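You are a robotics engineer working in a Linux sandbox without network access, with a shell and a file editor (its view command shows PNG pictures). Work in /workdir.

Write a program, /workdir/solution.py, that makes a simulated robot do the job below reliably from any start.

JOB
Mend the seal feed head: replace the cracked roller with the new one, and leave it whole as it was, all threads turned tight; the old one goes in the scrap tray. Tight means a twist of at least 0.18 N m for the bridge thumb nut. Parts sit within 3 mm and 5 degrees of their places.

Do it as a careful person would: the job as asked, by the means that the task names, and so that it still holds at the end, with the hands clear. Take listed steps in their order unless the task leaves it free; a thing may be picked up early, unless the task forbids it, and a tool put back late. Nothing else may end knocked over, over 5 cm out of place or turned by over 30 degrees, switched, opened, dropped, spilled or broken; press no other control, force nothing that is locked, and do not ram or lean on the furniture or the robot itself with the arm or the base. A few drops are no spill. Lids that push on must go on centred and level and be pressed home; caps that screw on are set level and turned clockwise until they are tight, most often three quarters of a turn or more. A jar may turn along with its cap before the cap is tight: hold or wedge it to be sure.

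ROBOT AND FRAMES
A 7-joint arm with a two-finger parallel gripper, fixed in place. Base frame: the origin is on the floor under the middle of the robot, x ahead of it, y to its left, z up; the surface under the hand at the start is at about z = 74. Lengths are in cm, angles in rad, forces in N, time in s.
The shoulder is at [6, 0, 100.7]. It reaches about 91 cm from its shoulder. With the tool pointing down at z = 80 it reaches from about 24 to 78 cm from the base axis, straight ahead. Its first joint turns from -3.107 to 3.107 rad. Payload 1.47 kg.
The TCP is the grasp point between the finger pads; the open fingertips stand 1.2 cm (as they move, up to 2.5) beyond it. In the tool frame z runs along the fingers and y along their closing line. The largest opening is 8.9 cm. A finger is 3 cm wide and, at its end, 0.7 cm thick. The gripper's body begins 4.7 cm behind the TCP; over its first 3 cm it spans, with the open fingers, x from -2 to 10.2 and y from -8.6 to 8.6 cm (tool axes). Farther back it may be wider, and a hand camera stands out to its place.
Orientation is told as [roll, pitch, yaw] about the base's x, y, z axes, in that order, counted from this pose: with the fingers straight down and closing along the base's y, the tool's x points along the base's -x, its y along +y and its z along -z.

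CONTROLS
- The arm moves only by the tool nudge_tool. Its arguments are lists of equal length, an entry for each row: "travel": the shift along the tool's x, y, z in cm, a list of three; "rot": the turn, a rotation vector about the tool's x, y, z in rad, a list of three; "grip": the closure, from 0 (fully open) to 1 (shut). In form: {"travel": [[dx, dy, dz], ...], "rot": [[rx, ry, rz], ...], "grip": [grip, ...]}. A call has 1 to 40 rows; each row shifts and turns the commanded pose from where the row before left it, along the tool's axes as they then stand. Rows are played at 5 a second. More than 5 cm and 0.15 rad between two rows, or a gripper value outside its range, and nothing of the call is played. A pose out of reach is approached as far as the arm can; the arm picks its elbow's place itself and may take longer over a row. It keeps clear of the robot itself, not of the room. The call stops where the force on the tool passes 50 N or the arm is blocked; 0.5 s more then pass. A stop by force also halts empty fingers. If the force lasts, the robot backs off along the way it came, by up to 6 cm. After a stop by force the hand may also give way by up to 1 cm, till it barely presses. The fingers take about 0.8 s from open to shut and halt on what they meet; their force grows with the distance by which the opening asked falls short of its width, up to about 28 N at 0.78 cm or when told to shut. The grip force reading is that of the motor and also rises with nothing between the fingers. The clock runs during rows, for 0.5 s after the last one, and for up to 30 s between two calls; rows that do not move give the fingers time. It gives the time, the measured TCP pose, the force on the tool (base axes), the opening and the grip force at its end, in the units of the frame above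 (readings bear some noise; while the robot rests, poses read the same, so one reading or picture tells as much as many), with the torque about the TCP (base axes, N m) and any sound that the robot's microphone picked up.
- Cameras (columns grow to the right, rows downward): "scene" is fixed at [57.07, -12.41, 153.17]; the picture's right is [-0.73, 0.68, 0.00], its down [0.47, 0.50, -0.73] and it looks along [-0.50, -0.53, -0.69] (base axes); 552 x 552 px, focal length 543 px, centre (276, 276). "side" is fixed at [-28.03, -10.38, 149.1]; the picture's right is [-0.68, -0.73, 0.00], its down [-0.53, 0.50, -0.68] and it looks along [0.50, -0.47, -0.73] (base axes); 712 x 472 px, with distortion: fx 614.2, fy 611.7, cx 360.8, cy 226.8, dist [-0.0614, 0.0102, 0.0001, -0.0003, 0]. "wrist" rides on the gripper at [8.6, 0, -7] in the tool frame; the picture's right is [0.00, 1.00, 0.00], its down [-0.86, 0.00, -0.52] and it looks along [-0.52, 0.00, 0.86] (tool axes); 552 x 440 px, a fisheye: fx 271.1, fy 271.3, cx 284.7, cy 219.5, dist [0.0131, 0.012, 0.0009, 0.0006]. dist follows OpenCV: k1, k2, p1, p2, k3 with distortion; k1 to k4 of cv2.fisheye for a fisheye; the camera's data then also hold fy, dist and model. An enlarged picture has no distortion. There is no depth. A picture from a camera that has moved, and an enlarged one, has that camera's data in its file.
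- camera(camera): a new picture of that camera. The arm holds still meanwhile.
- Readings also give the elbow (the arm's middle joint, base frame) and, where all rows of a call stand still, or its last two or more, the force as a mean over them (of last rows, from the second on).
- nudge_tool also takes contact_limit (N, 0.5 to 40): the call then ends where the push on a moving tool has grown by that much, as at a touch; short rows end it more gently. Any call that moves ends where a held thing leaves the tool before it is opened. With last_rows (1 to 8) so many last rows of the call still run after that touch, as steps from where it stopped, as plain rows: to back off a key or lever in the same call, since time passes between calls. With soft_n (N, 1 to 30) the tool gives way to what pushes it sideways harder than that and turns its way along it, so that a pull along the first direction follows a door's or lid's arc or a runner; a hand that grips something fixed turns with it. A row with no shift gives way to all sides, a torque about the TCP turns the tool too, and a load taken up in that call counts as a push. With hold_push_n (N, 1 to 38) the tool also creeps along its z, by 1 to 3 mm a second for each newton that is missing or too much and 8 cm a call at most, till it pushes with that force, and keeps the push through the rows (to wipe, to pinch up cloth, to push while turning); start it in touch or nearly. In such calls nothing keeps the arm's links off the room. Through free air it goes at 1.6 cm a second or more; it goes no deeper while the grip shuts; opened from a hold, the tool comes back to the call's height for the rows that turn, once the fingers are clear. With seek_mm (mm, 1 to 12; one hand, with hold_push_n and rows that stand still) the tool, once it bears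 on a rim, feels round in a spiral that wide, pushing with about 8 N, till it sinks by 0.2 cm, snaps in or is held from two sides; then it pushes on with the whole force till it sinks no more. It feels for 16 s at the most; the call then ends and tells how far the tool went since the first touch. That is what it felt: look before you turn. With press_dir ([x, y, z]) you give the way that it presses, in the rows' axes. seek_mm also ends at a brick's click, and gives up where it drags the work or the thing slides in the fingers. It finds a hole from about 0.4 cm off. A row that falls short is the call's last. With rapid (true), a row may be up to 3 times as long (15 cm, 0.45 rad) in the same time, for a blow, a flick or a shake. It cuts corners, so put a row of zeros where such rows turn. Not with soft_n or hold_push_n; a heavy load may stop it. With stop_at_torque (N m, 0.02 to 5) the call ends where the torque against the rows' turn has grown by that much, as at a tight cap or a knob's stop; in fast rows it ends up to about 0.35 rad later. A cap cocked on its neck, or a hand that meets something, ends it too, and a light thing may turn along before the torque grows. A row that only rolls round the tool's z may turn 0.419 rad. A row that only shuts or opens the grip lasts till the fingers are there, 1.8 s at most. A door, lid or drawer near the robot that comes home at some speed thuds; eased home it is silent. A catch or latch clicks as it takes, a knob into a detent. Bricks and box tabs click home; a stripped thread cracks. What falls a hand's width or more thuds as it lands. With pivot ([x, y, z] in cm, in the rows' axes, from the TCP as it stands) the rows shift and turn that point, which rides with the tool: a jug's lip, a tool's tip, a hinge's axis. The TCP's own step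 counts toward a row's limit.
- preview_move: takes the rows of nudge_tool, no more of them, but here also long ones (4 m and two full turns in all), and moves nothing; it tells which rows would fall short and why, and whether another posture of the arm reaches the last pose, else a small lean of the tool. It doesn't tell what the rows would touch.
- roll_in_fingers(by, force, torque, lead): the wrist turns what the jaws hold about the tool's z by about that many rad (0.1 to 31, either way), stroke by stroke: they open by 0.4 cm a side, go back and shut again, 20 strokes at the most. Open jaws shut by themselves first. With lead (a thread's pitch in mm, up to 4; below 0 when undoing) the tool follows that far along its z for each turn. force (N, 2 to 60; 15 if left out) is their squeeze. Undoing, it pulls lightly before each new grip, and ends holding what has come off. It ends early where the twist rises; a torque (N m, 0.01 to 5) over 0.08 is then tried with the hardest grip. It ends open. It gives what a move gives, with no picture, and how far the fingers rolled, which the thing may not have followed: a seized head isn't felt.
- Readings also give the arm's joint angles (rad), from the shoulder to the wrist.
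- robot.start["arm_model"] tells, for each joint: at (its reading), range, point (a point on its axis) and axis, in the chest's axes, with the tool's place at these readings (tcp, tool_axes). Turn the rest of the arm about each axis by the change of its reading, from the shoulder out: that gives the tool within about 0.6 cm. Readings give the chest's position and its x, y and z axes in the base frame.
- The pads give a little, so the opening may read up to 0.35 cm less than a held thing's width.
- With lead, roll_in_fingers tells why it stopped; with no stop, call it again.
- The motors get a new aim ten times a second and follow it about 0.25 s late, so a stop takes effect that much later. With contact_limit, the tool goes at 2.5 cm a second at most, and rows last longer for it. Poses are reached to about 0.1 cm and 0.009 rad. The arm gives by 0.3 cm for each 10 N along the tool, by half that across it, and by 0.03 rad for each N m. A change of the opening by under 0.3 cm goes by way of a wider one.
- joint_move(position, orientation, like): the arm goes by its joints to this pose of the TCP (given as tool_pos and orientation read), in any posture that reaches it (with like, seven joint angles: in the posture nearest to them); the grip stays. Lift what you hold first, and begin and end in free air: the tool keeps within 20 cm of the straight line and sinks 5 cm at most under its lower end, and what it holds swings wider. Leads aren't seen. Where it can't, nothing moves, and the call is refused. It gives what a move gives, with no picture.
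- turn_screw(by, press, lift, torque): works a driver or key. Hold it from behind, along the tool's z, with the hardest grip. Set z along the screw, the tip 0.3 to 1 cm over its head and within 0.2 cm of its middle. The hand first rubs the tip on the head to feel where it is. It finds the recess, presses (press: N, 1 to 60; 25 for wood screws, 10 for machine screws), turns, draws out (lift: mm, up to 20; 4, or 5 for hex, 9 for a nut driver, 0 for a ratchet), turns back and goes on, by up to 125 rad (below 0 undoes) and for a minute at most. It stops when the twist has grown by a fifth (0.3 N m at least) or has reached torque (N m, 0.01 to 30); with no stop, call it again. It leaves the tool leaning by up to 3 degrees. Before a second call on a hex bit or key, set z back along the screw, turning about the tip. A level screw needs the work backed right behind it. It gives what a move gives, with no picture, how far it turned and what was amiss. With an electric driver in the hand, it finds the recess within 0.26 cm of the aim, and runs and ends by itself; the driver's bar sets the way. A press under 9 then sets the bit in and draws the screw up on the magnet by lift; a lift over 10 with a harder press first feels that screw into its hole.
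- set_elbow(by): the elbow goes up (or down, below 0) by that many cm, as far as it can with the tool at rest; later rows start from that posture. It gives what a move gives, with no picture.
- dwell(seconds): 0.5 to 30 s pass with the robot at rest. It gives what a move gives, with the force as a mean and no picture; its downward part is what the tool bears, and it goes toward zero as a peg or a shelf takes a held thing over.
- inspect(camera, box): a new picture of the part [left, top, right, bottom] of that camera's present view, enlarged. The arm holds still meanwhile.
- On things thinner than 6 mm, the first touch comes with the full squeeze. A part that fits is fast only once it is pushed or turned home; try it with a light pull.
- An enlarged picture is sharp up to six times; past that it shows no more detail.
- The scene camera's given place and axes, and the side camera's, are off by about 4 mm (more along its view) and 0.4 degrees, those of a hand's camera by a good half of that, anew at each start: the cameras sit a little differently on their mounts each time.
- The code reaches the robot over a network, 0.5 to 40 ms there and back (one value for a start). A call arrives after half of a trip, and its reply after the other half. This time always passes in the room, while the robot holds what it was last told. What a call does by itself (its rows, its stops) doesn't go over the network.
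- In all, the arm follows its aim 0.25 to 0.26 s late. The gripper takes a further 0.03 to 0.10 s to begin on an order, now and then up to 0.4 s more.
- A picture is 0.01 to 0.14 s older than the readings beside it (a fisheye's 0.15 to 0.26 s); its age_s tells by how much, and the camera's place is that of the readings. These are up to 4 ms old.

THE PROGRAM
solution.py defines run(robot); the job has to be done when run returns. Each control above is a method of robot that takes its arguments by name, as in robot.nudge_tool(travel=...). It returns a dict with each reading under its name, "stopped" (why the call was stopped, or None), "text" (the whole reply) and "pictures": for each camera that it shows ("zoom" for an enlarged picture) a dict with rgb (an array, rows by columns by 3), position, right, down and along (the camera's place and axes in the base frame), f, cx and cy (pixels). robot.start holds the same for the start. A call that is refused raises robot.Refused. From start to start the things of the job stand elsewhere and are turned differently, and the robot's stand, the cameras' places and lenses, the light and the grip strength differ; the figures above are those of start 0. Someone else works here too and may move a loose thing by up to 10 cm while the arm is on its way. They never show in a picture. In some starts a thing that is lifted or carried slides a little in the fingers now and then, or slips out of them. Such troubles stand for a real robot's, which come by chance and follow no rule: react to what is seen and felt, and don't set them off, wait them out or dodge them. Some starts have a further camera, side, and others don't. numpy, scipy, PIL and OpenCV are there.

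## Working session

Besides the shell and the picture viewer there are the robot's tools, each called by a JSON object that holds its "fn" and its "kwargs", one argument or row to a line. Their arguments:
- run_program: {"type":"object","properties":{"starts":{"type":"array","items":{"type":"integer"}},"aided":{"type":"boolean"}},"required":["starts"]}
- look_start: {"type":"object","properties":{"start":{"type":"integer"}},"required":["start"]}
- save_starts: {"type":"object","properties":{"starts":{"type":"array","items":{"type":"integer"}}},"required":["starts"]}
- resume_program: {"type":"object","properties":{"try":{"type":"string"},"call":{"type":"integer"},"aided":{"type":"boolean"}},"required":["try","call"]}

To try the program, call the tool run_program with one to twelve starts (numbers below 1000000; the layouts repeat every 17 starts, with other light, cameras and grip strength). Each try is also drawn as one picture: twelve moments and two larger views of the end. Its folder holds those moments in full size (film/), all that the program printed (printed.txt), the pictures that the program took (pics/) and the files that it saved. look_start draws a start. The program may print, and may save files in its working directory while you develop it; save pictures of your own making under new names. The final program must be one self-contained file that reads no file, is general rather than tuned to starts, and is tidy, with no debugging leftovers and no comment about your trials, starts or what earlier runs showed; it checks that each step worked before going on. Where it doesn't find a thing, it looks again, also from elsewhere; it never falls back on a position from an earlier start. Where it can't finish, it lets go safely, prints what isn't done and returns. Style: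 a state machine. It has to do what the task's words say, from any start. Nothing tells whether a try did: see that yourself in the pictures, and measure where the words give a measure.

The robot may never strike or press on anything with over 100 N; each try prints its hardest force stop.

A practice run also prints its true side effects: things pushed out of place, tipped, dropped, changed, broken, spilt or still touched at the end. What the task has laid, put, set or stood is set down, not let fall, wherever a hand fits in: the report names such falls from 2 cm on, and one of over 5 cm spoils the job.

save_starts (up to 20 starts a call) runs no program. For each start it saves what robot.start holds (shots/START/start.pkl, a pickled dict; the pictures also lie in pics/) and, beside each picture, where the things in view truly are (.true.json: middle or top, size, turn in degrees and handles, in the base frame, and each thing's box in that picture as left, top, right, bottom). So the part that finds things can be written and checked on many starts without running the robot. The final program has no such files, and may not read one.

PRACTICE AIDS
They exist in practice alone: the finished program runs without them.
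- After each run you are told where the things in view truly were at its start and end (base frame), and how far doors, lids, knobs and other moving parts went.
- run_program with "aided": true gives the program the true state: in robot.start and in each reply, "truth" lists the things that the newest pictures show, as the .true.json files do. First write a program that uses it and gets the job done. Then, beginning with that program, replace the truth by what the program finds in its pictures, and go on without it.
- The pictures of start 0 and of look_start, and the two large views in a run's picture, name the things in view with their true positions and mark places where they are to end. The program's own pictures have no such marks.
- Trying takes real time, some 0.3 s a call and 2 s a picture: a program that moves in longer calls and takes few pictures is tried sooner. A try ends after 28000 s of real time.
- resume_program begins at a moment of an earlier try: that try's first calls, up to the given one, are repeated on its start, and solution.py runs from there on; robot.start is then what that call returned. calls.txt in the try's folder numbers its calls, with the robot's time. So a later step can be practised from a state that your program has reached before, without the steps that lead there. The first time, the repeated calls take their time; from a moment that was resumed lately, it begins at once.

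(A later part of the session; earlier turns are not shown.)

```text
truly, at the start (base frame, cm): new roller middle [72.4, 8.7, 75.2], turned -90.0 degrees; knurled feed roller middle [65.0, 22.5, 79.3], turned -90.0 degrees; guide flange middle [65.0, 27.5, 80.5], turned -90.0 degrees; axle bridge middle [65.0, 25.0, 81.8], turned -90.0 degrees; bridge thumb nut middle [65.0, 32.8, 83.1], turned -90.0 degrees; bridge thumb nut middle [65.0, 17.2, 83.1], turned -90.0 degrees; cracked roller middle [65.0, 27.5, 78.7], turned -90.0 degrees; scrap top [53.9, -1.5, 74.4], turned -56.0 degrees; scrap tray middle [53.9, -1.5, 75.5], turned -56.0 degrees
truly, at the end (base frame, cm): new roller middle [64.9, 27.6, 78.7], turned -84.0 degrees; knurled feed roller middle [65.0, 22.5, 79.3], turned -90.0 degrees; guide flange middle [65.0, 27.6, 80.5], turned -94.0 degrees; axle bridge middle [64.9, 25.0, 81.8], turned -90.0 degrees; bridge thumb nut middle [65.0, 32.8, 83.1], turned -77.0 degrees; bridge thumb nut middle [65.0, 17.2, 83.1], turned -66.0 degrees; cracked roller middle [53.8, -1.1, 75.6], turned -146.0 degrees; scrap top [53.9, -1.5, 74.4], turned -56.0 degrees; leaflet middle [95.1, 25.3, 87.3], turned -96.0 degrees; scrap tray middle [53.9, -1.5, 75.5], turned -56.0 degrees
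6 [50.96, 17.13, 76.85] [0.0, 0.0, -1.485] [-0.1, -0.2, -0.7] [0.01, -0.02, 0.0] 2.58 28.4  
 held nut1_lifted [-0.01  0.03  2.05] 1 2.58
OFF 496.4 [65.12, 16.7, 88.35] [0.0, -0.003, -1.569] [0.1, 0.1, 0.1] [0.02, -0.02, 0.03] 2.58 27.4  
[65.  17.2 88.5]
 held nut1_above [-0.09 -0.02  2.05] 1 2.58
 held nut1_close [-0.07 -0.03  2.02] 1 2.58
ins 504.2 [64.99, 17.25, 85.7] [-0.003, 0.005, -1.578] [-1.1, 0.9, 0.7] [-0.02, 0.0, 0.01] 2.58 27.9 stopped in row 8: the force on the tool  
   depth -0.02
 held nut1_in [-0.06  0.02  2.  ] 0 2.58
   -> {'name': 'bridge thumb nut', 'centre': [65.0, 17.2, 83.7], 'size': [2.6, 2.5, 1.6], 'yaw': -42.0, 'tilt': 0, 'foot_top_z': [82.9, 84.5]}
first 507.2 [64.96, 17.17, 85.64] [-0.004, -0.005, 1.318] [0.5, -0.3, 4.5] [-0.05, 0.04, 0.02] 2.58 27.8  
pull 508.4 [64.96, 17.17, 85.64] [-0.002, -0.005, 1.314] [1.1, 0.0, 1.3] [0.02, -0.02, 0.0] 2.58 28.3 stopped in row 3: the force on the tool  
  on 0 516.9 [64.99, 17.2, 85.61] [-0.002, 0.0, 1.082] [-0.6, -2.8, 0.9] [-0.03, 0.0, 0.0] 2.56 13.4  
  on 1 525.8 [64.98, 17.22, 85.59] [0.002, -0.004, 1.08] [-0.4, -1.0, 1.8] [0.04, -0.02, 0.02] 2.56 12.9  
  on 2 534.8 [64.98, 17.17, 85.4] [0.003, -0.003, 1.066] [0.3, 0.1, -1.3] [-0.01, -0.05, -0.05] 2.52 13.0  
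  on 3 544.3 [65.01, 17.25, 85.34] [0.004, -0.012, 1.055] [2.4, 2.9, -1.3] [0.0, -0.01, 0.03] 2.51 13.4  
  on 4 553.2 [65.01, 17.2, 85.34] [0.003, -0.008, 1.066] [1.0, 2.4, 0.3] [0.02, 0.01, -0.01] 2.52 12.3  
  on 5 562.1 [65.02, 17.24, 85.23] [0.004, -0.007, 1.063] [-1.3, 1.4, 0.4] [0.01, 0.09, -0.06] 2.47 13.1  
  on 6 570.6 [65.03, 17.3, 85.07] [0.004, -0.007, 1.047] [3.3, 2.8, -1.1] [0.02, -0.11, 0.01] 2.47 11.0  
  on 7 579.2 [65.01, 17.08, 85.03] [-0.004, -0.003, 1.646] [0.5, -0.3, -0.2] [-0.04, 0.01, -0.01] 2.46 11.0 stopped in row 11: the torque grew by the amount asked; the commanded pose is now the measured one 
roll 594.5 [65.0, 17.3, 85.05] [0.003, 0.004, -1.686] [0.7, -0.9, -0.3] [0.03, -0.02, 0.01] 3.77 0.2 the twist at the wrist rose to the torque asked for {'fingers rolled': 0.035, 'strokes': 2}
PROBE 1 [(-1.689, 0.15, ''), (-1.694, 0.18, ''), (-1.7, 0.12, ''), (-1.71, 0.21, ''), (-1.715, 0.14, ''), (-1.728, 0.23, ''), (-1.733, 0.14, ''), (-1.738, 0.22, ''), (-1.75, 0.23, ''), (-1.756, 0.15, ''), (-1.768, 0.3, ''), (-1.773, 0.3, ''), (-1.784, 0.19, ''), (-1.791, 0.32, '')]
{'name': 'bridge thumb nut', 'centre': [65.0, 17.2, 83.1], 'size': [2.6, 2.5, 1.6], 'yaw': -66.0, 'tilt': 0, 'foot_top_z': [82.3, 83.9]}

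start 6: the program ran to its end; ended at 583 s after 378 calls; force stops 0; side effects: none; picture: runs/008_start6/film.png
truly, at the start (base frame, cm): new roller middle [3.4, -66.7, 75.2], turned 46.0 degrees; knurled feed roller middle [27.5, -60.0, 79.3], turned -180.0 degrees; guide flange middle [32.5, -60.0, 80.5], turned 180.0 degrees; axle bridge middle [30.0, -60.0, 81.8], turned -180.0 degrees; bridge thumb nut middle [37.8, -60.0, 83.1], turned -180.0 degrees; bridge thumb nut middle [22.2, -60.0, 83.1], turned -180.0 degrees; cracked roller middle [32.5, -60.0, 78.7], turned 180.0 degrees; scrap top [5.0, -52.4, 74.4], turned -174.0 degrees; scrap tray middle [5.0, -52.4, 75.5], turned -174.0 degrees
truly, at the end (base frame, cm): new roller middle [32.5, -60.1, 78.7], turned 43.0 degrees; knurled feed roller middle [27.5, -60.0, 79.3], turned -180.0 degrees; guide flange middle [32.5, -60.0, 80.5], turned 178.0 degrees; axle bridge middle [30.1, -60.0, 81.8], turned -180.0 degrees; bridge thumb nut middle [37.8, -60.0, 83.1], turned -163.0 degrees; bridge thumb nut middle [22.2, -60.0, 83.1], turned -154.0 degrees; cracked roller middle [4.9, -52.4, 75.6], turned 96.0 degrees; scrap top [5.0, -52.4, 74.4], turned -174.0 degrees; leaflet middle [40.8, -87.1, 87.3], turned -179.0 degrees; scrap tray middle [5.0, -52.4, 75.5], turned -174.0 degrees
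64.0 [21.89, -46.09, 76.9] [-0.002, 0.002, -3.082] [-0.5, -0.2, 0.8] [0.0, -0.01, 0.03] 4.17 0.1  
grip 465.1 [21.9, -46.09, 76.91] [0.0, 0.002, -3.086] [-0.9, -0.2, -0.8] [0.0, 0.01, 0.02] 2.59 27.8  
 held nut1_lifted [-0.    0.    2.09] 0 2.59
 held nut1_above [0.1  0.02 2.05] 0 2.59
 held nut1_close [ 0.04 -0.01  2.11] 0 2.59
ins 473.2 [22.13, -59.98, 85.77] [0.005, 0.003, 3.138] [0.6, -5.3, -1.9] [-0.03, -0.01, 0.04] 2.59 28.2 stopped in row 9: the force on the tool  
   depth -0.04
 held nut1_in [0.06 0.01 2.07] 0 2.59
   -> {'name': 'bridge thumb nut', 'centre': [22.2, -60.0, 83.7], 'size': [2.6, 2.5, 1.6], 'yaw': -125.0, 'tilt': 0, 'foot_top_z': [82.9, 84.5]}
first 476.5 [22.26, -60.02, 85.71] [-0.005, -0.002, -0.459] [0.7, -3.8, 1.7] [-0.12, -0.07, 0.0] 2.59 27.6  
pull 477.5 [22.26, -60.02, 85.71] [-0.009, -0.003, -0.459] [0.3, -4.6, -1.2] [-0.06, -0.05, 0.01] 2.59 28.3 stopped in row 3: the force on the tool  
  on 0 486.4 [22.22, -60.03, 85.66] [-0.002, -0.005, -0.733] [2.9, -5.4, -0.1] [-0.17, -0.14, 0.01] 2.47 9.8  
  on 1 496.8 [22.14, -59.96, 85.52] [0.002, 0.0, -0.742] [0.5, -0.8, -2.4] [0.01, 0.0, 0.01] 2.48 8.2  
  on 2 506.6 [22.18, -59.98, 85.5] [-0.002, 0.002, -0.749] [-2.2, 1.2, 2.6] [0.02, 0.04, 0.01] 2.48 10.7  
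  on 3 515.5 [22.2, -60.0, 85.35] [0.0, -0.005, -0.747] [1.7, -2.9, -0.6] [0.01, -0.04, -0.04] 2.49 8.3  
  on 4 524.5 [22.2, -60.0, 85.27] [-0.002, -0.004, -0.745] [-0.4, 1.4, -1.0] [-0.11, 0.03, -0.01] 2.49 8.8  
  on 5 534.0 [22.18, -59.99, 85.28] [0.002, 0.002, -0.743] [-0.2, -2.0, -0.6] [-0.06, 0.03, -0.03] 2.49 8.5  
  on 6 543.5 [22.23, -60.04, 85.19] [0.003, -0.002, -0.749] [2.5, -1.6, 0.3] [0.02, -0.02, 0.05] 2.51 11.1  
  on 7 552.1 [22.29, -59.97, 85.08] [0.002, -0.005, 0.192] [0.9, 0.3, -0.7] [0.04, -0.03, -0.09] 2.48 9.2 stopped in row 11: the torque grew by the amount asked; the commanded pose is now the measured one 
roll 567.8 [22.15, -60.0, 85.18] [-0.002, 0.0, 2.84] [-0.4, 0.5, 0.3] [0.0, 0.03, -0.01] 3.87 0.0 the twist at the wrist rose to the torque asked for {'fingers rolled': 0.017, 'strokes': 2}
PROBE 1 [(2.84, -0.03, ''), (2.836, 0.2, ''), (2.826, 0.24, ''), (2.815, 0.17, ''), (2.812, 0.28, ''), (2.803, 0.28, ''), (2.793, 0.34, ''), (2.787, 0.21, ''), (2.778, 0.35, ''), (2.768, 0.34, ''), (2.763, 0.19, ''), (2.754, 0.21, ''), (2.744, 0.25, ''), (2.738, 0.19, '')]
{'name': 'bridge thumb nut', 'centre': [22.2, -60.0, 83.1], 'size': [2.6, 2.5, 1.6], 'yaw': -154.0, 'tilt': 0, 'foot_top_z': [82.3, 83.9]}

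start 8: the program ran to its end; ended at 257 s after 155 calls; force stops 0; side effects: none; picture: runs/008_start8/film.png
truly, at the start (base frame, cm): new roller middle [60.6, 13.2, 75.2], turned 151.0 degrees; knurled feed roller middle [70.0, 7.5, 79.3], turned 90.0 degrees; guide flange middle [70.0, 2.5, 80.5], turned 90.0 degrees; axle bridge middle [70.0, 5.0, 81.8], turned 90.0 degrees; bridge thumb nut middle [70.0, -2.8, 83.1], turned 90.0 degrees; bridge thumb nut middle [70.0, 12.8, 83.1], turned 90.0 degrees; cracked roller middle [70.0, 2.5, 78.7], turned 90.0 degrees; scrap top [69.2, 36.4, 74.4], turned 90.0 degrees; leaflet middle [41.9, 6.7, 87.3], turned 101.0 degrees
truly, at the end (base frame, cm): new roller middle [60.6, 13.2, 75.2], turned 151.0 degrees; knurled feed roller middle [70.0, 7.5, 79.3], turned 90.0 degrees; guide flange middle [62.0, 21.0, 74.6], turned 90.0 degrees; axle bridge middle [60.1, 1.0, 74.5], turned 90.0 degrees; bridge thumb nut middle [70.1, 20.9, 74.8], turned 161.0 degrees; bridge thumb nut middle [62.1, -10.9, 74.8], turned 140.0 degrees; cracked roller middle [70.0, 2.4, 78.7], turned 90.0 degrees; scrap top [69.2, 36.4, 74.4], turned 90.0 degrees; leaflet middle [41.9, 6.7, 87.3], turned 101.0 degrees; scrap tray middle [69.2, 36.4, 75.5], turned 90.0 degrees
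2.62 28.3  
  un 1 140.9 [70.07, 12.74, 85.21] [0.001, -0.002, -0.546] [0.9, -2.0, -0.3] [-0.13, -0.09, 0.0] 2.57 27.8  
   J [-0.124, 0.801, 0.485, 1.295, -0.379, 1.134, -2.203] [30.18, -0.47, 118.01]
  un 2 148.8 [70.06, 12.76, 85.28] [0.002, -0.004, -0.548] [1.5, -1.3, 0.8] [-0.15, -0.08, 0.05] 2.56 28.3  
  un 3 156.8 [70.03, 12.78, 85.33] [0.0, -0.004, -0.553] [-0.9, 0.3, 0.1] [-0.02, 0.02, 0.01] 2.54 28.0  
  un 4 164.6 [70.01, 12.79, 85.53] [0.0, -0.001, -0.545] [0.3, -0.5, 3.0] [-0.04, 0.01, 0.03] 2.59 28.1  
  un 5 172.7 [69.98, 12.78, 85.57] [0.0, 0.002, -0.555] [-0.1, -0.2, 1.1] [0.01, 0.0, -0.03] 2.6 27.9  
  un 6 180.4 [69.97, 12.8, 85.54] [0.002, 0.002, -0.545] [-1.4, 1.1, 0.2] [0.03, 0.0, -0.04] 2.55 27.5  
  un 7 188.6 [69.96, 12.81, 85.63] [0.002, 0.0, -0.555] [0.3, -0.6, 3.0] [0.01, 0.0, 0.03] 2.6 28.2  
   J [-0.122, 0.792, 0.482, 1.293, -0.37, 1.141, -2.197] [30.19, -0.51, 118.1]
  pull 190.1 [69.96, 12.81, 85.63] [0.002, 0.0, -0.557] [-0.9, -0.4, 0.3] [0.02, -0.01, 0.01] 2.6 28.1 stopped in row 5: the force on the tool  
  un 8 197.8 [70.06, 12.78, 85.7] [0.004, -0.002, -0.553] [-0.2, -0.5, 2.0] [-0.02, 0.04, 0.02] 2.59 28.0  
  pull 199.4 [70.04, 12.82, 86.14] [0.003, -0.003, -0.555] [-0.9, -1.1, -0.4] [-0.02, -0.02, 0.03] 2.59 27.5  
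joints [-0.12, 0.789, 0.482, 1.286, -0.368, 1.15, -2.199]
 held nut_up1 [ 0.04 -0.02  2.04] 0 2.59
 held nut_over1 [0.01 0.03 2.07] 0 2.59
touch 209.6 [62.06, -10.98, 76.83] [-0.002, -0.002, -1.568] [0.5, 0.6, 0.4] [0.0, 0.02, -0.04] 2.59 27.7 stopped in row 9: the force on the tool  
grip 217.7 [70.04, 5.04, 84.0] [0.002, 0.0, -1.574] [-0.2, 0.3, 0.3] [0.07, -0.02, 0.0] 2.37 27.6  
 held bridge_up [-0.01  0.05  2.19] 0 2.37
 held bridge_over [-0.09  0.04  2.24] 0 2.37
touch 226.7 [60.08, 1.03, 76.69] [0.002, 0.0, -1.574] [0.1, -0.9, 0.8] [0.14, 0.03, 0.06] 2.37 28.2 stopped in row 8: the force on the tool  
grip 234.4 [70.0, 2.56, 82.96] [0.0, 0.002, -1.574] [0.3, -0.5, 0.2] [0.0, 0.0, 0.04] 2.1 28.0  
 held flange_up [-0.06  0.04  2.41] 0 2.1
 held flange_over [-0.09  0.03  2.47] 0 2.1
touch 244.0 [62.03, 21.06, 77.04] [0.0, 0.0, -1.573] [-0.4, -0.2, -0.1] [0.05, -0.04, -0.03] 2.1 28.0 stopped in row 8: the force on the tool  
grip 250.8 [70.03, 2.53, 80.38] [0.0, 0.0, -1.566] [0.0, 0.2, 0.0] [0.0, 0.01, 0.02] 5.02 27.7  
DROPPED cracked roller old_up [70.    2.55 88.52]
{'name': 'cracked roller', 'centre': [70.0, 2.4, 78.7], 'size': [5.0, 5.0, 2.4], 'yaw': 90.0, 'tilt': 0, 'foot_top_z': [77.5, 79.9]}

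start 10: the program ran to its end; ended at 576 s after 367 calls; force stops 0; side effects: none; picture: runs/008_start10/film.png
truly, at the start (base frame, cm): new roller middle [61.7, -12.2, 75.2], turned 47.0 degrees; knurled feed roller middle [65.0, 17.5, 79.3], turned -90.0 degrees; guide flange middle [65.0, 22.5, 80.5], turned -90.0 degrees; axle bridge middle [65.0, 20.0, 81.8], turned -90.0 degrees; bridge thumb nut middle [65.0, 27.8, 83.1], turned -90.0 degrees; bridge thumb nut middle [65.0, 12.2, 83.1], turned -90.0 degrees; cracked roller middle [65.0, 22.5, 78.7], turned -90.0 degrees; scrap top [62.0, 3.8, 74.4], turned 10.0 degrees
truly, at the end (base frame, cm): new roller middle [65.0, 22.4, 78.7], turned 41.0 degrees; knurled feed roller middle [65.0, 17.5, 79.3], turned -90.0 degrees; guide flange middle [65.0, 22.6, 80.5], turned -95.0 degrees; axle bridge middle [65.0, 20.0, 81.8], turned -90.0 degrees; bridge thumb nut middle [65.0, 27.8, 83.1], turned -63.0 degrees; bridge thumb nut middle [65.0, 12.2, 83.1], turned -51.0 degrees; cracked roller middle [62.0, 3.9, 75.6], turned 97.0 degrees; scrap top [62.0, 3.8, 74.4], turned 10.0 degrees; scrap tray middle [62.0, 3.8, 75.5], turned 10.0 degrees; leaflet middle [86.9, 31.9, 87.3], turned -88.0 degrees
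75.6]} 1.991238898038469 0
down 456.7 [65.16, 36.01, 76.87] [-0.002, 0.0, -1.48] [-0.7, 0.6, -0.5] [-0.02, 0.01, 0.02] 4.2 0.1  
grip 457.9 [65.16, 36.0, 76.87] [-0.002, 0.0, -1.48] [0.1, 0.3, -1.6] [0.02, -0.04, 0.0] 2.55 27.4  
 held nut1_lifted [ 0.02 -0.01  2.02] 0 2.55
 held nut1_above [ 0.05 -0.04  2.01] 1 2.55
 held nut1_close [ 0.07 -0.02  2.03] 1 2.55
ins 466.3 [64.98, 12.18, 85.73] [0.004, 0.0, -1.574] [0.9, 0.1, 0.1] [0.01, 0.05, -0.01] 2.55 28.0 stopped in row 8: the force on the tool  
   depth 0.0
 held nut1_in [0.02 0.01 2.03] 0 2.55
   -> {'name': 'bridge thumb nut', 'centre': [65.0, 12.2, 83.7], 'size': [2.6, 2.5, 1.6], 'yaw': -30.0, 'tilt': 0, 'foot_top_z': [82.9, 84.5]}
first 469.3 [64.99, 12.21, 85.66] [0.0, -0.004, 1.157] [1.1, 2.2, 1.8] [-0.01, 0.0, -0.01] 2.55 27.6  
pull 470.8 [64.99, 12.21, 85.66] [0.0, -0.004, 1.156] [0.4, 1.0, 0.9] [0.03, 0.0, 0.02] 2.55 27.9 stopped in row 5: the force on the tool  
  on 0 479.6 [65.04, 12.22, 85.52] [0.002, 0.0, 0.918] [2.4, 1.4, -0.1] [0.19, 0.02, 0.03] 2.46 13.7  
  on 1 488.4 [65.0, 12.18, 85.54] [0.0, 0.0, 0.907] [0.7, -0.4, -2.3] [0.0, 0.01, -0.05] 2.47 15.4  
  on 2 499.3 [65.02, 12.22, 85.43] [0.0, -0.004, 0.911] [1.2, -0.2, -1.6] [-0.02, -0.01, 0.01] 2.46 13.5  
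  on 3 508.8 [65.01, 12.23, 85.37] [0.002, -0.002, 0.901] [1.0, 0.7, -2.3] [0.03, -0.04, -0.02] 2.49 15.3  
  on 4 517.8 [64.98, 12.17, 85.29] [0.0, -0.002, 0.9] [-2.2, -1.9, -0.1] [0.07, -0.05, 0.0] 2.49 15.9  
  on 5 526.5 [65.01, 12.21, 85.23] [0.002, 0.002, 0.9] [-0.4, -0.4, 0.4] [0.06, 0.0, -0.04] 2.49 15.9  
  on 6 536.3 [64.99, 12.21, 85.12] [-0.002, 0.0, 0.894] [1.2, 0.4, -1.9] [-0.06, -0.08, 0.01] 2.51 13.7  
  on 7 544.8 [64.98, 12.24, 85.14] [-0.001, -0.002, 1.859] [-0.5, -0.2, -0.2] [0.02, -0.03, -0.11] 2.46 16.7 stopped in row 10: the torque grew by the amount asked; the commanded pose is now the measured one 
roll 561.2 [64.98, 12.18, 85.18] [0.0, 0.002, -1.855] [-0.7, -0.1, -0.5] [0.01, -0.01, -0.01] 3.87 0.1 the twist at the wrist rose to the torque asked for {'fingers rolled': 0.035, 'strokes': 2}
PROBE 1 [(-1.857, 0.23, ''), (-1.862, 0.14, ''), (-1.867, 0.21, ''), (-1.881, 0.13, ''), (-1.885, 0.19, ''), (-1.89, 0.21, ''), (-1.904, 0.19, ''), (-1.908, 0.2, ''), (-1.921, 0.25, ''), (-1.927, 0.14, ''), (-1.93, 0.14, ''), (-1.945, 0.17, ''), (-1.949, 0.17, ''), (-1.955, 0.2, '')]
{'name': 'bridge thumb nut', 'centre': [65.0, 12.2, 83.1], 'size': [2.6, 2.5, 1.6], 'yaw': -51.0, 'tilt': 0, 'foot_top_z': [82.3, 83.9]}

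start 11: the program ran to its end; ended at 592 s after 383 calls; force stops 0; side effects: none; picture: runs/008_start11/film.png
truly, at the start (base frame, cm): new roller middle [74.4, -5.1, 75.2], turned 163.0 degrees; knurled feed roller middle [65.0, 12.5, 79.3], turned -90.0 degrees; guide flange middle [65.0, 17.5, 80.5], turned -90.0 degrees; axle bridge middle [65.0, 15.0, 81.8], turned -90.0 degrees; bridge thumb nut middle [65.0, 22.8, 83.1], turned -90.0 degrees; bridge thumb nut middle [65.0, 7.2, 83.1], turned -90.0 degrees; cracked roller middle [65.0, 17.5, 78.7], turned -90.0 degrees; scrap top [56.9, -2.0, 74.4], turned 161.0 degrees; scrap tray middle [56.9, -2.0, 75.5], turned 161.0 degrees
truly, at the end (base frame, cm): new roller middle [65.0, 17.5, 78.7], turned 56.0 degrees; knurled feed roller middle [65.0, 12.5, 79.3], turned -90.0 degrees; guide flange middle [65.0, 17.5, 80.5], turned -95.0 degrees; axle bridge middle [65.0, 15.0, 81.8], turned -90.0 degrees; bridge thumb nut middle [65.0, 22.8, 83.1], turned -61.0 degrees; bridge thumb nut middle [65.0, 7.2, 83.1], turned -59.0 degrees; cracked roller middle [57.0, -2.0, 75.6], turned -109.0 degrees; scrap top [56.9, -2.0, 74.4], turned 161.0 degrees; scrap tray middle [56.9, -2.0, 75.5], turned 161.0 degrees; leaflet middle [95.3, 6.8, 87.3], turned -82.0 degrees
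74.0, 75.6]} 1.991238898038469 0
down 468.0 [64.96, 30.99, 76.86] [0.0, -0.002, -1.482] [0.8, -0.1, -0.2] [0.0, -0.01, -0.01] 4.16 0.1  
grip 469.1 [64.95, 30.99, 76.86] [0.0, -0.002, -1.482] [-0.6, -0.2, 0.0] [0.01, 0.01, 0.02] 2.53 27.6  
 held nut1_lifted [-0.03 -0.03  2.08] 0 2.53
 held nut1_above [-0.06  0.02  2.05] 1 2.53
 held nut1_close [-0.05  0.    2.05] 1 2.53
ins 482.9 [64.99, 7.25, 85.73] [0.0, 0.002, -1.571] [0.1, 0.3, -0.4] [-0.04, -0.04, 0.0] 2.53 28.0 stopped in row 8: the force on the tool  
   depth -0.02
 held nut1_in [-0.05  0.01  2.03] 0 2.53
   -> {'name': 'bridge thumb nut', 'centre': [65.0, 7.2, 83.7], 'size': [2.6, 2.5, 1.6], 'yaw': -31.0, 'tilt': 0, 'foot_top_z': [82.9, 84.5]}
first 485.9 [64.97, 7.2, 85.65] [0.002, 0.0, 1.173] [3.2, -1.0, 1.9] [0.03, 0.04, 0.05] 2.53 28.3  
pull 487.7 [64.98, 7.2, 85.65] [0.002, 0.0, 1.178] [0.3, -0.6, 0.2] [0.01, 0.02, -0.02] 2.53 27.8 stopped in row 5: the force on the tool  
  on 0 496.3 [65.0, 7.2, 85.57] [0.005, 0.004, 0.936] [-2.8, -1.6, 0.5] [0.04, -0.05, 0.01] 2.48 13.1  
  on 1 505.3 [65.02, 7.24, 85.55] [0.004, 0.002, 0.923] [-0.8, 0.0, -0.5] [0.04, 0.03, -0.02] 2.49 13.4  
  on 2 513.5 [65.0, 7.21, 85.45] [0.002, 0.002, 0.913] [0.1, 1.6, 0.1] [-0.02, 0.01, 0.02] 2.47 13.4  
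  on 3 522.3 [65.04, 7.29, 85.37] [0.004, 0.0, 0.916] [0.7, 3.8, -0.1] [0.12, -0.07, 0.02] 2.49 13.9  
  on 4 531.3 [65.02, 7.24, 85.32] [0.002, -0.002, 0.918] [3.6, 0.7, -0.8] [0.07, -0.07, -0.02] 2.47 12.9  
  on 5 541.2 [65.0, 7.22, 85.25] [0.004, 0.0, 0.916] [2.6, -0.7, -1.0] [0.07, 0.05, 0.0] 2.49 13.3  
  on 6 550.7 [65.04, 7.27, 85.18] [0.002, -0.002, 0.907] [2.6, 2.5, -0.5] [0.12, -0.08, 0.05] 2.49 13.6  
  on 7 559.3 [64.97, 7.31, 85.1] [0.0, -0.007, 1.81] [-1.9, 1.0, 0.2] [0.03, 0.14, -0.09] 2.51 13.8 stopped in row 11: the torque grew by the amount asked; the commanded pose is now the measured one 
roll 575.4 [64.98, 7.14, 85.05] [-0.002, 0.002, -1.813] [0.1, -0.4, 0.4] [-0.01, -0.05, -0.04] 3.85 0.1 the twist at the wrist rose to the torque asked for {'fingers rolled': 0.035, 'strokes': 2}
PROBE 1 [(-1.815, 0.18, ''), (-1.818, 0.2, ''), (-1.829, 0.17, ''), (-1.839, 0.3, ''), (-1.845, 0.16, ''), (-1.853, 0.31, ''), (-1.864, 0.21, ''), (-1.867, 0.12, ''), (-1.878, 0.3, ''), (-1.888, 0.25, ''), (-1.894, 0.27, ''), (-1.904, 0.2, ''), (-1.911, 0.06, ''), (-1.915, 0.12, '')]
{'name': 'bridge thumb nut', 'centre': [65.0, 7.2, 83.1], 'size': [2.6, 2.5, 1.6], 'yaw': -59.0, 'tilt': 0, 'foot_top_z': [82.3, 83.9]}

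start 12: the program ran to its end; ended at 256 s after 150 calls; force stops 0; side effects: none; picture: runs/008_start12/film.png
truly, at the start (base frame, cm): new roller middle [60.4, -4.0, 75.2], turned -83.0 degrees; knurled feed roller middle [70.0, 7.5, 79.3], turned 90.0 degrees; guide flange middle [70.0, 2.5, 80.5], turned 90.0 degrees; axle bridge middle [70.0, 5.0, 81.8], turned 90.0 degrees; bridge thumb nut middle [70.0, -2.8, 83.1], turned 90.0 degrees; bridge thumb nut middle [70.0, 12.8, 83.1], turned 90.0 degrees; cracked roller middle [70.0, 2.5, 78.7], turned 90.0 degrees; scrap top [67.2, 26.5, 74.4], turned 79.0 degrees; leaflet middle [40.3, -0.7, 87.3], turned 100.0 degrees; scrap tray middle [67.2, 26.5, 75.5], turned 79.0 degrees
truly, at the end (base frame, cm): new roller middle [60.4, -4.0, 75.2], turned -83.0 degrees; knurled feed roller middle [70.0, 7.5, 79.3], turned 90.0 degrees; guide flange middle [70.0, 2.4, 80.5], turned 89.0 degrees; axle bridge middle [60.1, 10.8, 75.5], turned 90.0 degrees; bridge thumb nut middle [62.0, -11.0, 74.8], turned -54.0 degrees; bridge thumb nut middle [60.0, 5.0, 74.9], turned 139.0 degrees; cracked roller middle [70.0, 2.5, 78.7], turned 90.0 degrees; scrap top [67.2, 26.5, 74.4], turned 79.0 degrees; scrap tray middle [67.2, 26.5, 75.5], turned 79.0 degrees; leaflet middle [40.3, -0.7, 87.3], turned 100.0 degrees
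005, -0.002, -1.57] [0.3, 0.0, 0.8] [0.01, 0.0, 0.02] 2.52 27.4 stopped in row 9: the force on the tool  
  un 0 151.3 [69.99, 12.79, 85.13] [0.002, -0.004, -0.614] [-1.4, -0.2, 0.1] [-0.05, 0.03, -0.02] 2.6 27.6  
  un 1 159.1 [69.96, 12.81, 85.18] [0.002, -0.006, -0.55] [2.0, 0.6, 1.6] [-0.02, 0.07, 0.01] 2.53 28.2  
   J [-0.126, 0.796, 0.487, 1.304, -0.382, 1.127, -2.194] [30.51, -0.64, 118.08]
  un 2 167.1 [69.9, 12.84, 85.31] [0.0, -0.004, -0.546] [-1.9, 0.4, 0.5] [0.01, -0.05, 0.03] 2.57 27.9  
  un 3 174.8 [69.97, 12.78, 85.49] [0.002, -0.002, -0.541] [-1.3, -1.3, 3.9] [0.02, 0.05, -0.01] 2.6 28.5  
  un 4 182.8 [69.96, 12.82, 85.45] [0.0, 0.0, -0.552] [-3.9, -1.5, 4.9] [0.02, -0.06, -0.01] 2.59 28.0  
  un 5 191.0 [70.06, 12.76, 85.49] [-0.002, -0.002, -0.548] [2.0, -2.0, -0.2] [0.15, -0.12, 0.05] 2.57 28.2  
  un 6 199.0 [70.05, 12.78, 85.62] [-0.002, -0.005, -0.55] [3.4, 0.5, 0.4] [-0.04, 0.03, -0.03] 2.58 28.5  
  un 7 206.8 [69.98, 12.81, 85.63] [0.0, 0.0, -0.545] [-1.0, -0.1, -0.3] [0.01, -0.02, 0.04] 2.53 27.7  
   J [-0.12, 0.794, 0.482, 1.29, -0.374, 1.145, -2.206] [30.14, -0.69, 118.0]
  pull 208.0 [69.98, 12.81, 85.63] [0.0, 0.0, -0.546] [0.0, -0.5, -0.1] [-0.01, 0.01, 0.0] 2.53 27.6 stopped in row 4: the force on the tool  
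  un 8 216.2 [70.04, 12.75, 85.82] [0.0, -0.003, -0.547] [2.8, 0.1, 1.9] [0.06, -0.07, 0.02] 2.57 27.4  
  pull 217.7 [70.03, 12.74, 86.07] [-0.004, -0.001, -0.551] [0.2, -0.1, 0.5] [0.0, -0.01, -0.02] 2.57 28.0  
joints [-0.117, 0.792, 0.48, 1.279, -0.372, 1.159, -2.201]
 held nut_up1 [0.14 0.01 2.14] 0 2.57
 held nut_over1 [ 0.15 -0.    2.08] 0 2.57
touch 227.1 [59.94, 5.04, 76.92] [0.0, 0.002, -1.574] [-0.7, -0.3, 0.0] [-0.03, 0.0, 0.0] 2.57 27.9 stopped in row 9: the force on the tool  
grip 234.1 [70.01, 5.02, 84.03] [0.0, 0.002, -1.566] [-0.3, 0.1, 0.7] [0.17, 0.05, 0.05] 2.41 27.9  
 held bridge_up [-0.04  0.03  2.23] 0 2.41
OFF 238.3 [59.75, 11.29, 88.87] [0.0, 0.002, -1.566] [-0.9, 0.4, -0.7] [-0.01, -0.02, -0.01] 2.41 27.8  
[60.  11.  88.5]
 held bridge_over [0.01 0.05 2.27] 0 2.41
touch 241.6 [60.22, 10.76, 77.9] [0.003, -0.007, -1.567] [-0.3, -0.5, -0.4] [-0.02, 0.02, 0.0] 2.41 27.9 stopped in row 3: the force on the tool  
grip 250.4 [70.06, 2.54, 82.9] [-0.004, 0.002, -1.566] [-0.6, 0.2, 0.1] [0.01, -0.01, 0.0] 2.08 28.1  
DROPPED guide flange flange_up [69.99  2.51 88.6 ]
{'name': 'guide flange', 'centre': [70.0, 2.4, 80.5], 'size': [5.6, 5.3, 1.2], 'yaw': 89.0, 'tilt': 0, 'foot_top_z': [79.9, 81.1]}

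start 13: the program ran to its end; ended at 259 s after 157 calls; force stops 0; side effects: none; picture: runs/008_start13/film.png
truly, at the start (base frame, cm): new roller middle [65.2, -13.8, 75.2], turned 129.0 degrees; knurled feed roller middle [65.0, -2.5, 79.3], turned -90.0 degrees; guide flange middle [65.0, 2.5, 80.5], turned -90.0 degrees; axle bridge middle [65.0, 0.0, 81.8], turned -90.0 degrees; bridge thumb nut middle [65.0, 7.8, 83.1], turned -90.0 degrees; bridge thumb nut middle [65.0, -7.8, 83.1], turned -90.0 degrees; cracked roller middle [65.0, 2.5, 78.7], turned -90.0 degrees; scrap top [63.9, -26.3, 74.4], turned -5.0 degrees; scrap tray middle [63.9, -26.3, 75.5], turned -5.0 degrees
truly, at the end (base frame, cm): new roller middle [65.2, -13.8, 75.2], turned 129.0 degrees; knurled feed roller middle [65.0, -2.5, 79.3], turned -90.0 degrees; guide flange middle [51.1, -16.0, 74.6], turned -90.0 degrees; axle bridge middle [53.1, 14.1, 74.5], turned -90.0 degrees; bridge thumb nut middle [51.1, 0.2, 74.8], turned 148.0 degrees; bridge thumb nut middle [51.0, -7.9, 74.8], turned 162.0 degrees; cracked roller middle [65.0, 2.5, 78.7], turned -90.0 degrees; scrap top [63.9, -26.3, 74.4], turned -5.0 degrees; leaflet middle [91.5, -5.1, 87.3], turned -89.0 degrees; scrap tray middle [63.9, -26.3, 75.5], turned -5.0 degrees
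0.04, -0.01] 2.56 27.7  
  un 1 138.3 [65.04, -7.8, 85.31] [0.002, 0.002, -0.911] [2.8, -1.6, 1.1] [-0.06, 0.08, 0.01] 2.47 27.7  
   J [-0.504, 0.581, 0.459, 1.641, -0.293, 0.99, -2.18] [24.73, -7.78, 122.46]
  un 2 146.3 [64.97, -7.74, 85.33] [0.002, 0.0, -0.893] [-0.1, 1.5, 2.3] [0.09, -0.06, 0.03] 2.46 27.3  
  un 3 154.0 [65.01, -7.77, 85.28] [0.002, 0.0, -0.889] [-0.3, -2.2, 0.1] [-0.02, 0.0, -0.05] 2.49 27.8  
  un 4 162.4 [65.0, -7.77, 85.49] [-0.002, -0.001, -0.899] [-0.3, 0.4, 1.5] [0.02, 0.01, -0.02] 2.49 27.6  
  un 5 170.1 [65.02, -7.79, 85.53] [-0.002, 0.002, -0.9] [-0.2, 0.1, 2.4] [-0.01, 0.04, 0.0] 2.48 27.5  
  un 6 177.9 [64.95, -7.72, 85.54] [0.004, -0.002, -0.883] [-0.6, 1.8, 1.5] [-0.02, 0.03, 0.02] 2.5 28.1  
  un 7 186.1 [64.98, -7.74, 85.65] [0.0, 0.0, -0.906] [-0.6, -0.8, 2.9] [0.01, 0.03, 0.03] 2.46 27.9  
   J [-0.483, 0.571, 0.433, 1.639, -0.274, 0.993, -2.196] [24.97, -7.43, 122.77]
  pull 187.5 [64.98, -7.74, 85.65] [0.0, 0.0, -0.909] [0.5, 0.3, 0.0] [0.02, -0.01, 0.05] 2.46 28.2 stopped in row 5: the force on the tool  
  un 8 195.3 [64.96, -7.75, 85.77] [0.003, 0.0, -0.895] [-1.1, 1.7, 2.6] [0.02, 0.08, 0.03] 2.45 28.0  
  pull 196.8 [64.93, -7.8, 86.01] [0.004, 0.0, -0.9] [-0.6, 3.0, -0.9] [0.1, 0.01, 0.01] 2.45 27.7  
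joints [-0.471, 0.559, 0.414, 1.642, -0.253, 0.991, -2.215]
 held nut_up1 [-0.11 -0.02  2.05] 0 2.45
 held nut_over1 [-0.03  0.01  2.09] 0 2.45
touch 210.2 [51.04, -7.93, 76.87] [0.003, 0.001, 1.576] [0.2, -0.7, 0.3] [0.02, -0.01, -0.03] 2.45 27.2 stopped in row 8: the force on the tool  
grip 218.2 [65.04, -0.01, 84.03] [0.005, 0.0, 1.573] [0.0, -0.5, 0.0] [-0.02, -0.03, 0.01] 2.4 27.6  
 held bridge_up [-0.09 -0.06  2.28] 0 2.4
 held bridge_over [-0.03  0.05  2.21] 0 2.4
touch 227.3 [53.13, 14.06, 76.74] [0.0, 0.0, 1.573] [-0.5, 0.1, 1.0] [-0.08, 0.05, -0.05] 2.4 27.8 stopped in row 7: the force on the tool  
grip 234.5 [64.98, 2.5, 82.89] [-0.002, 0.0, 1.564] [-0.1, -0.2, 0.3] [0.0, -0.01, 0.0] 2.07 28.3  
 held flange_up [-0.04 -0.    2.44] 0 2.07
 held flange_over [0.01 0.03 2.39] 0 2.07
touch 244.4 [51.06, -16.05, 76.99] [0.0, 0.0, 1.564] [-0.5, 0.0, 0.2] [0.02, 0.04, 0.0] 2.07 27.9 stopped in row 8: the force on the tool  
grip 253.2 [65.01, 2.42, 80.3] [0.0, 0.0, 1.567] [0.7, 0.4, -0.5] [-0.02, -0.01, -0.01] 5.03 27.3  
DROPPED cracked roller old_up [64.85  2.44 88.57]
{'name': 'cracked roller', 'centre': [65.0, 2.5, 78.7], 'size': [5.0, 5.0, 2.4], 'yaw': -90.0, 'tilt': 0, 'foot_top_z': [77.5, 79.9]}

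start 15: the program ran to its end; ended at 615 s after 380 calls; force stops 0; side effects: none; picture: runs/008_start15/film.png
truly, at the start (base frame, cm): new roller middle [56.8, 10.9, 75.2], turned -5.0 degrees; knurled feed roller middle [65.0, -2.5, 79.3], turned -90.0 degrees; guide flange middle [65.0, 2.5, 80.5], turned -90.0 degrees; axle bridge middle [65.0, 0.0, 81.8], turned -90.0 degrees; bridge thumb nut middle [65.0, 7.8, 83.1], turned -90.0 degrees; bridge thumb nut middle [65.0, -7.8, 83.1], turned -90.0 degrees; cracked roller middle [65.0, 2.5, 78.7], turned -90.0 degrees; scrap top [47.1, -21.4, 74.4], turned -81.0 degrees; scrap tray middle [47.1, -21.4, 75.5], turned -81.0 degrees
truly, at the end (base frame, cm): new roller middle [65.1, 2.5, 78.7], turned -55.0 degrees; knurled feed roller middle [65.0, -2.5, 79.3], turned -90.0 degrees; guide flange middle [65.0, 2.5, 80.5], turned -93.0 degrees; axle bridge middle [65.0, 0.0, 81.8], turned -90.0 degrees; bridge thumb nut middle [65.0, 7.8, 83.1], turned -57.0 degrees; bridge thumb nut middle [65.0, -7.8, 83.1], turned -47.0 degrees; cracked roller middle [47.1, -21.5, 75.6], turned -171.0 degrees; scrap top [47.1, -21.4, 74.4], turned -81.0 degrees; leaflet middle [90.9, -5.5, 87.3], turned -101.0 degrees; scrap tray middle [47.1, -21.4, 75.5], turned -81.0 degrees
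wn 494.1 [50.88, -8.13, 76.81] [-0.002, 0.004, -1.483] [0.6, -0.2, 0.8] [0.03, 0.02, 0.01] 4.14 0.0  
grip 495.2 [50.86, -8.12, 76.8] [0.003, -0.003, -1.484] [-0.6, 0.0, 0.3] [-0.03, -0.01, 0.02] 2.53 28.0  
 held nut1_lifted [ 0.05 -0.    1.97] 1 2.53
 held nut1_above [ 0.1  -0.02  1.98] 1 2.53
 held nut1_close [0.02 0.02 2.  ] 1 2.53
ins 503.4 [64.99, -7.88, 85.69] [0.005, 0.002, -1.571] [0.2, 0.3, 0.8] [0.03, 0.03, -0.07] 2.53 28.0 stopped in row 8: the force on the tool  
   depth -0.01
 held nut1_in [0.08 0.   1.99] 0 2.53
   -> {'name': 'bridge thumb nut', 'centre': [65.0, -7.8, 83.7], 'size': [2.6, 2.5, 1.6], 'yaw': -21.0, 'tilt': 0, 'foot_top_z': [82.9, 84.5]}
first 506.6 [65.07, -7.73, 85.62] [0.004, -0.004, 0.875] [-1.0, 2.6, 1.9] [0.03, -0.01, 0.03] 2.48 27.9  
pull 507.7 [65.07, -7.73, 85.62] [0.003, -0.005, 0.878] [2.2, 1.5, -0.7] [0.08, -0.03, -0.03] 2.48 28.7 stopped in row 3: the force on the tool  
  on 0 516.3 [65.04, -7.77, 85.65] [-0.002, -0.005, 0.62] [3.5, 2.5, -0.8] [0.09, -0.08, 0.01] 2.54 11.7  
  on 1 526.1 [64.97, -7.81, 85.47] [-0.002, 0.0, 0.612] [0.6, -0.2, -1.9] [-0.06, -0.06, -0.04] 2.54 10.6  
  on 2 535.2 [65.02, -7.79, 85.49] [-0.002, -0.002, 0.611] [2.9, 1.6, -0.2] [0.1, -0.05, 0.01] 2.55 11.1  
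  on 3 544.6 [64.99, -7.79, 85.31] [-0.002, 0.002, 0.618] [1.5, -0.4, -2.2] [-0.04, -0.02, -0.02] 2.54 10.3  
  on 4 554.9 [64.97, -7.8, 85.24] [-0.002, 0.0, 0.621] [1.1, -0.2, -2.0] [-0.02, -0.08, -0.03] 2.55 10.8  
  on 5 564.3 [65.01, -7.82, 85.3] [0.0, -0.003, 0.616] [2.9, 1.3, -0.4] [0.03, -0.02, 0.01] 2.57 11.9  
  on 6 572.9 [64.91, -7.86, 85.15] [-0.002, -0.002, 0.599] [1.8, -2.3, -0.4] [-0.02, 0.0, 0.02] 2.56 11.3  
  on 7 580.9 [65.04, -7.91, 85.11] [-0.002, -0.004, 1.828] [0.5, -0.4, 0.1] [0.02, 0.06, -0.06] 2.49 9.6 stopped in row 10: the torque grew by the amount asked; the commanded pose is now the measured one 
roll 596.3 [64.98, -7.82, 85.14] [0.0, 0.005, -1.962] [-0.5, 0.4, -0.1] [-0.02, 0.0, 0.01] 3.82 0.0 the twist at the wrist rose to the torque asked for {'fingers rolled': 0.017, 'strokes': 2}
PROBE 1 [(-1.965, 0.14, ''), (-1.969, 0.21, ''), (-1.983, 0.26, ''), (-1.988, 0.13, ''), (-2.0, 0.27, ''), (-2.005, 0.22, ''), (-2.009, 0.17, ''), (-2.021, 0.31, ''), (-2.026, 0.23, ''), (-2.037, 0.21, ''), (-2.047, 0.32, ''), (-2.053, 0.23, ''), (-2.068, 0.11, ''), (-2.07, 0.23, '')]
{'name': 'bridge thumb nut', 'centre': [65.0, -7.8, 83.1], 'size': [2.6, 2.5, 1.6], 'yaw': -47.0, 'tilt': 0, 'foot_top_z': [82.3, 83.9]}

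start 16: the program ran to its end; ended at 222 s after 127 calls; force stops 0; side effects: none; picture: runs/008_start16/film.png
truly, at the start (base frame, cm): new roller middle [81.5, 17.1, 75.2], turned 70.0 degrees; knurled feed roller middle [70.0, 17.5, 79.3], turned -90.0 degrees; guide flange middle [70.0, 22.5, 80.5], turned -90.0 degrees; axle bridge middle [70.0, 20.0, 81.8], turned -90.0 degrees; bridge thumb nut middle [70.0, 27.8, 83.1], turned -90.0 degrees; bridge thumb nut middle [70.0, 12.2, 83.1], turned -90.0 degrees; cracked roller middle [70.0, 22.5, 78.7], turned -90.0 degrees; scrap top [75.7, 1.5, 74.4], turned -53.0 degrees; scrap tray middle [75.7, 1.5, 75.5], turned -53.0 degrees
truly, at the end (base frame, cm): new roller middle [81.5, 17.1, 75.2], turned 70.0 degrees; knurled feed roller middle [70.0, 17.5, 79.3], turned -90.0 degrees; guide flange middle [70.0, 22.5, 80.5], turned -90.0 degrees; axle bridge middle [70.0, 20.0, 81.8], turned -90.0 degrees; bridge thumb nut middle [56.0, 19.9, 74.8], turned -45.0 degrees; bridge thumb nut middle [56.0, 12.1, 74.8], turned -31.0 degrees; cracked roller middle [70.0, 22.5, 78.7], turned -90.0 degrees; scrap top [75.7, 1.5, 74.4], turned -53.0 degrees; scrap tray middle [75.7, 1.5, 75.5], turned -53.0 degrees; leaflet middle [100.1, 27.5, 87.3], turned -80.0 degrees
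 1.4, -1.3] [0.02, 0.05, 0.0] 2.59 27.8  
joints [0.286, 0.997, 0.271, 0.86, -0.23, 1.314, -2.197]
 held nut_up0 [0.   0.03 1.97] 0 2.59
 held nut_over0 [-0.03  0.04  1.92] 0 2.59
touch 118.1 [56.01, 19.97, 76.76] [-0.002, -0.002, -1.565] [-0.6, -0.3, 0.0] [0.0, 0.0, 0.04] 2.59 27.7 stopped in row 8: the force on the tool  
  un 0 131.2 [69.98, 12.23, 85.03] [0.002, 0.0, -0.726] [-1.0, 0.2, 0.4] [0.02, 0.02, 0.0] 2.55 27.8  
  un 1 139.0 [70.0, 12.23, 85.25] [0.002, -0.002, -0.656] [2.0, 0.8, 2.3] [-0.12, -0.04, -0.04] 2.59 28.5  
   J [0.031, 0.749, 0.23, 1.312, -0.175, 1.096, -2.203] [29.95, 2.2, 118.64]
  un 2 147.5 [69.98, 12.23, 85.36] [0.004, 0.0, -0.66] [2.3, 1.6, 1.0] [-0.03, 0.01, 0.02] 2.61 28.2  
  un 3 155.5 [69.97, 12.25, 85.35] [0.0, 0.004, -0.667] [-2.2, 1.1, 0.8] [0.03, 0.02, -0.01] 2.58 28.4  
  un 4 163.5 [69.98, 12.22, 85.41] [0.001, 0.002, -0.663] [1.4, 2.8, -0.5] [-0.03, -0.03, -0.02] 2.59 27.5  
  un 5 171.5 [69.94, 12.22, 85.49] [0.0, 0.0, -0.658] [-2.9, 1.0, 1.1] [-0.01, 0.0, 0.0] 2.6 27.6  
  un 6 179.4 [69.99, 12.23, 85.66] [0.002, 0.0, -0.658] [-2.6, -1.4, 4.3] [-0.11, 0.12, 0.03] 2.57 28.0  
  un 7 187.8 [70.01, 12.25, 85.58] [0.0, 0.002, -0.662] [-0.6, -0.3, 0.6] [0.0, 0.02, 0.02] 2.59 28.3  
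   J [0.026, 0.749, 0.241, 1.304, -0.182, 1.112, -2.196] [29.64, 1.97, 118.78]
  pull 189.3 [70.01, 12.25, 85.58] [0.0, 0.002, -0.663] [-0.9, -1.0, -0.1] [0.0, 0.04, -0.04] 2.59 28.2 stopped in row 5: the force on the tool  
  un 8 197.1 [70.03, 12.15, 85.72] [0.002, 0.002, -0.658] [-0.4, 0.5, 1.1] [0.02, 0.03, 0.0] 2.54 28.4  
  pull 198.7 [70.02, 12.17, 86.12] [0.002, 0.0, -0.658] [-0.2, 0.4, 0.3] [-0.01, -0.03, 0.03] 2.54 27.8  
joints [0.017, 0.744, 0.251, 1.3, -0.187, 1.121, -2.196]
 held nut_up1 [0.09 0.05 2.06] 0 2.54
 held nut_over1 [0.1  0.03 1.98] 0 2.54
touch 207.9 [55.97, 12.01, 76.82] [0.0, 0.002, -1.569] [-0.1, 0.4, 0.3] [0.02, 0.02, 0.01] 2.54 28.2 stopped in row 8: the force on the tool  
grip 216.2 [70.05, 20.01, 84.0] [0.0, -0.003, -1.578] [0.3, -0.1, -0.4] [-0.01, 0.01, 0.0] 2.4 28.0  
 held bridge_up [ 0.06 -0.    6.82] 0 1.35
OFF 220.1 [69.93, 20.16, 88.57] [-0.002, -0.002, -1.576] [-0.2, 0.9, -0.6] [-0.08, -0.04, -0.03] 0.0 23.0 stopped in row 1: the held thing left the tool; the commanded pose is now the measured one 
[58.  34.  88.5]
DROPPED axle bridge bridge_over [69.93 20.16 88.57]
{'name': 'axle bridge', 'centre': [70.0, 20.0, 81.8], 'size': [18.0, 2.4, 1.0], 'yaw': -90.0, 'tilt': 0, 'foot_top_z': [81.3, 82.3]}
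```

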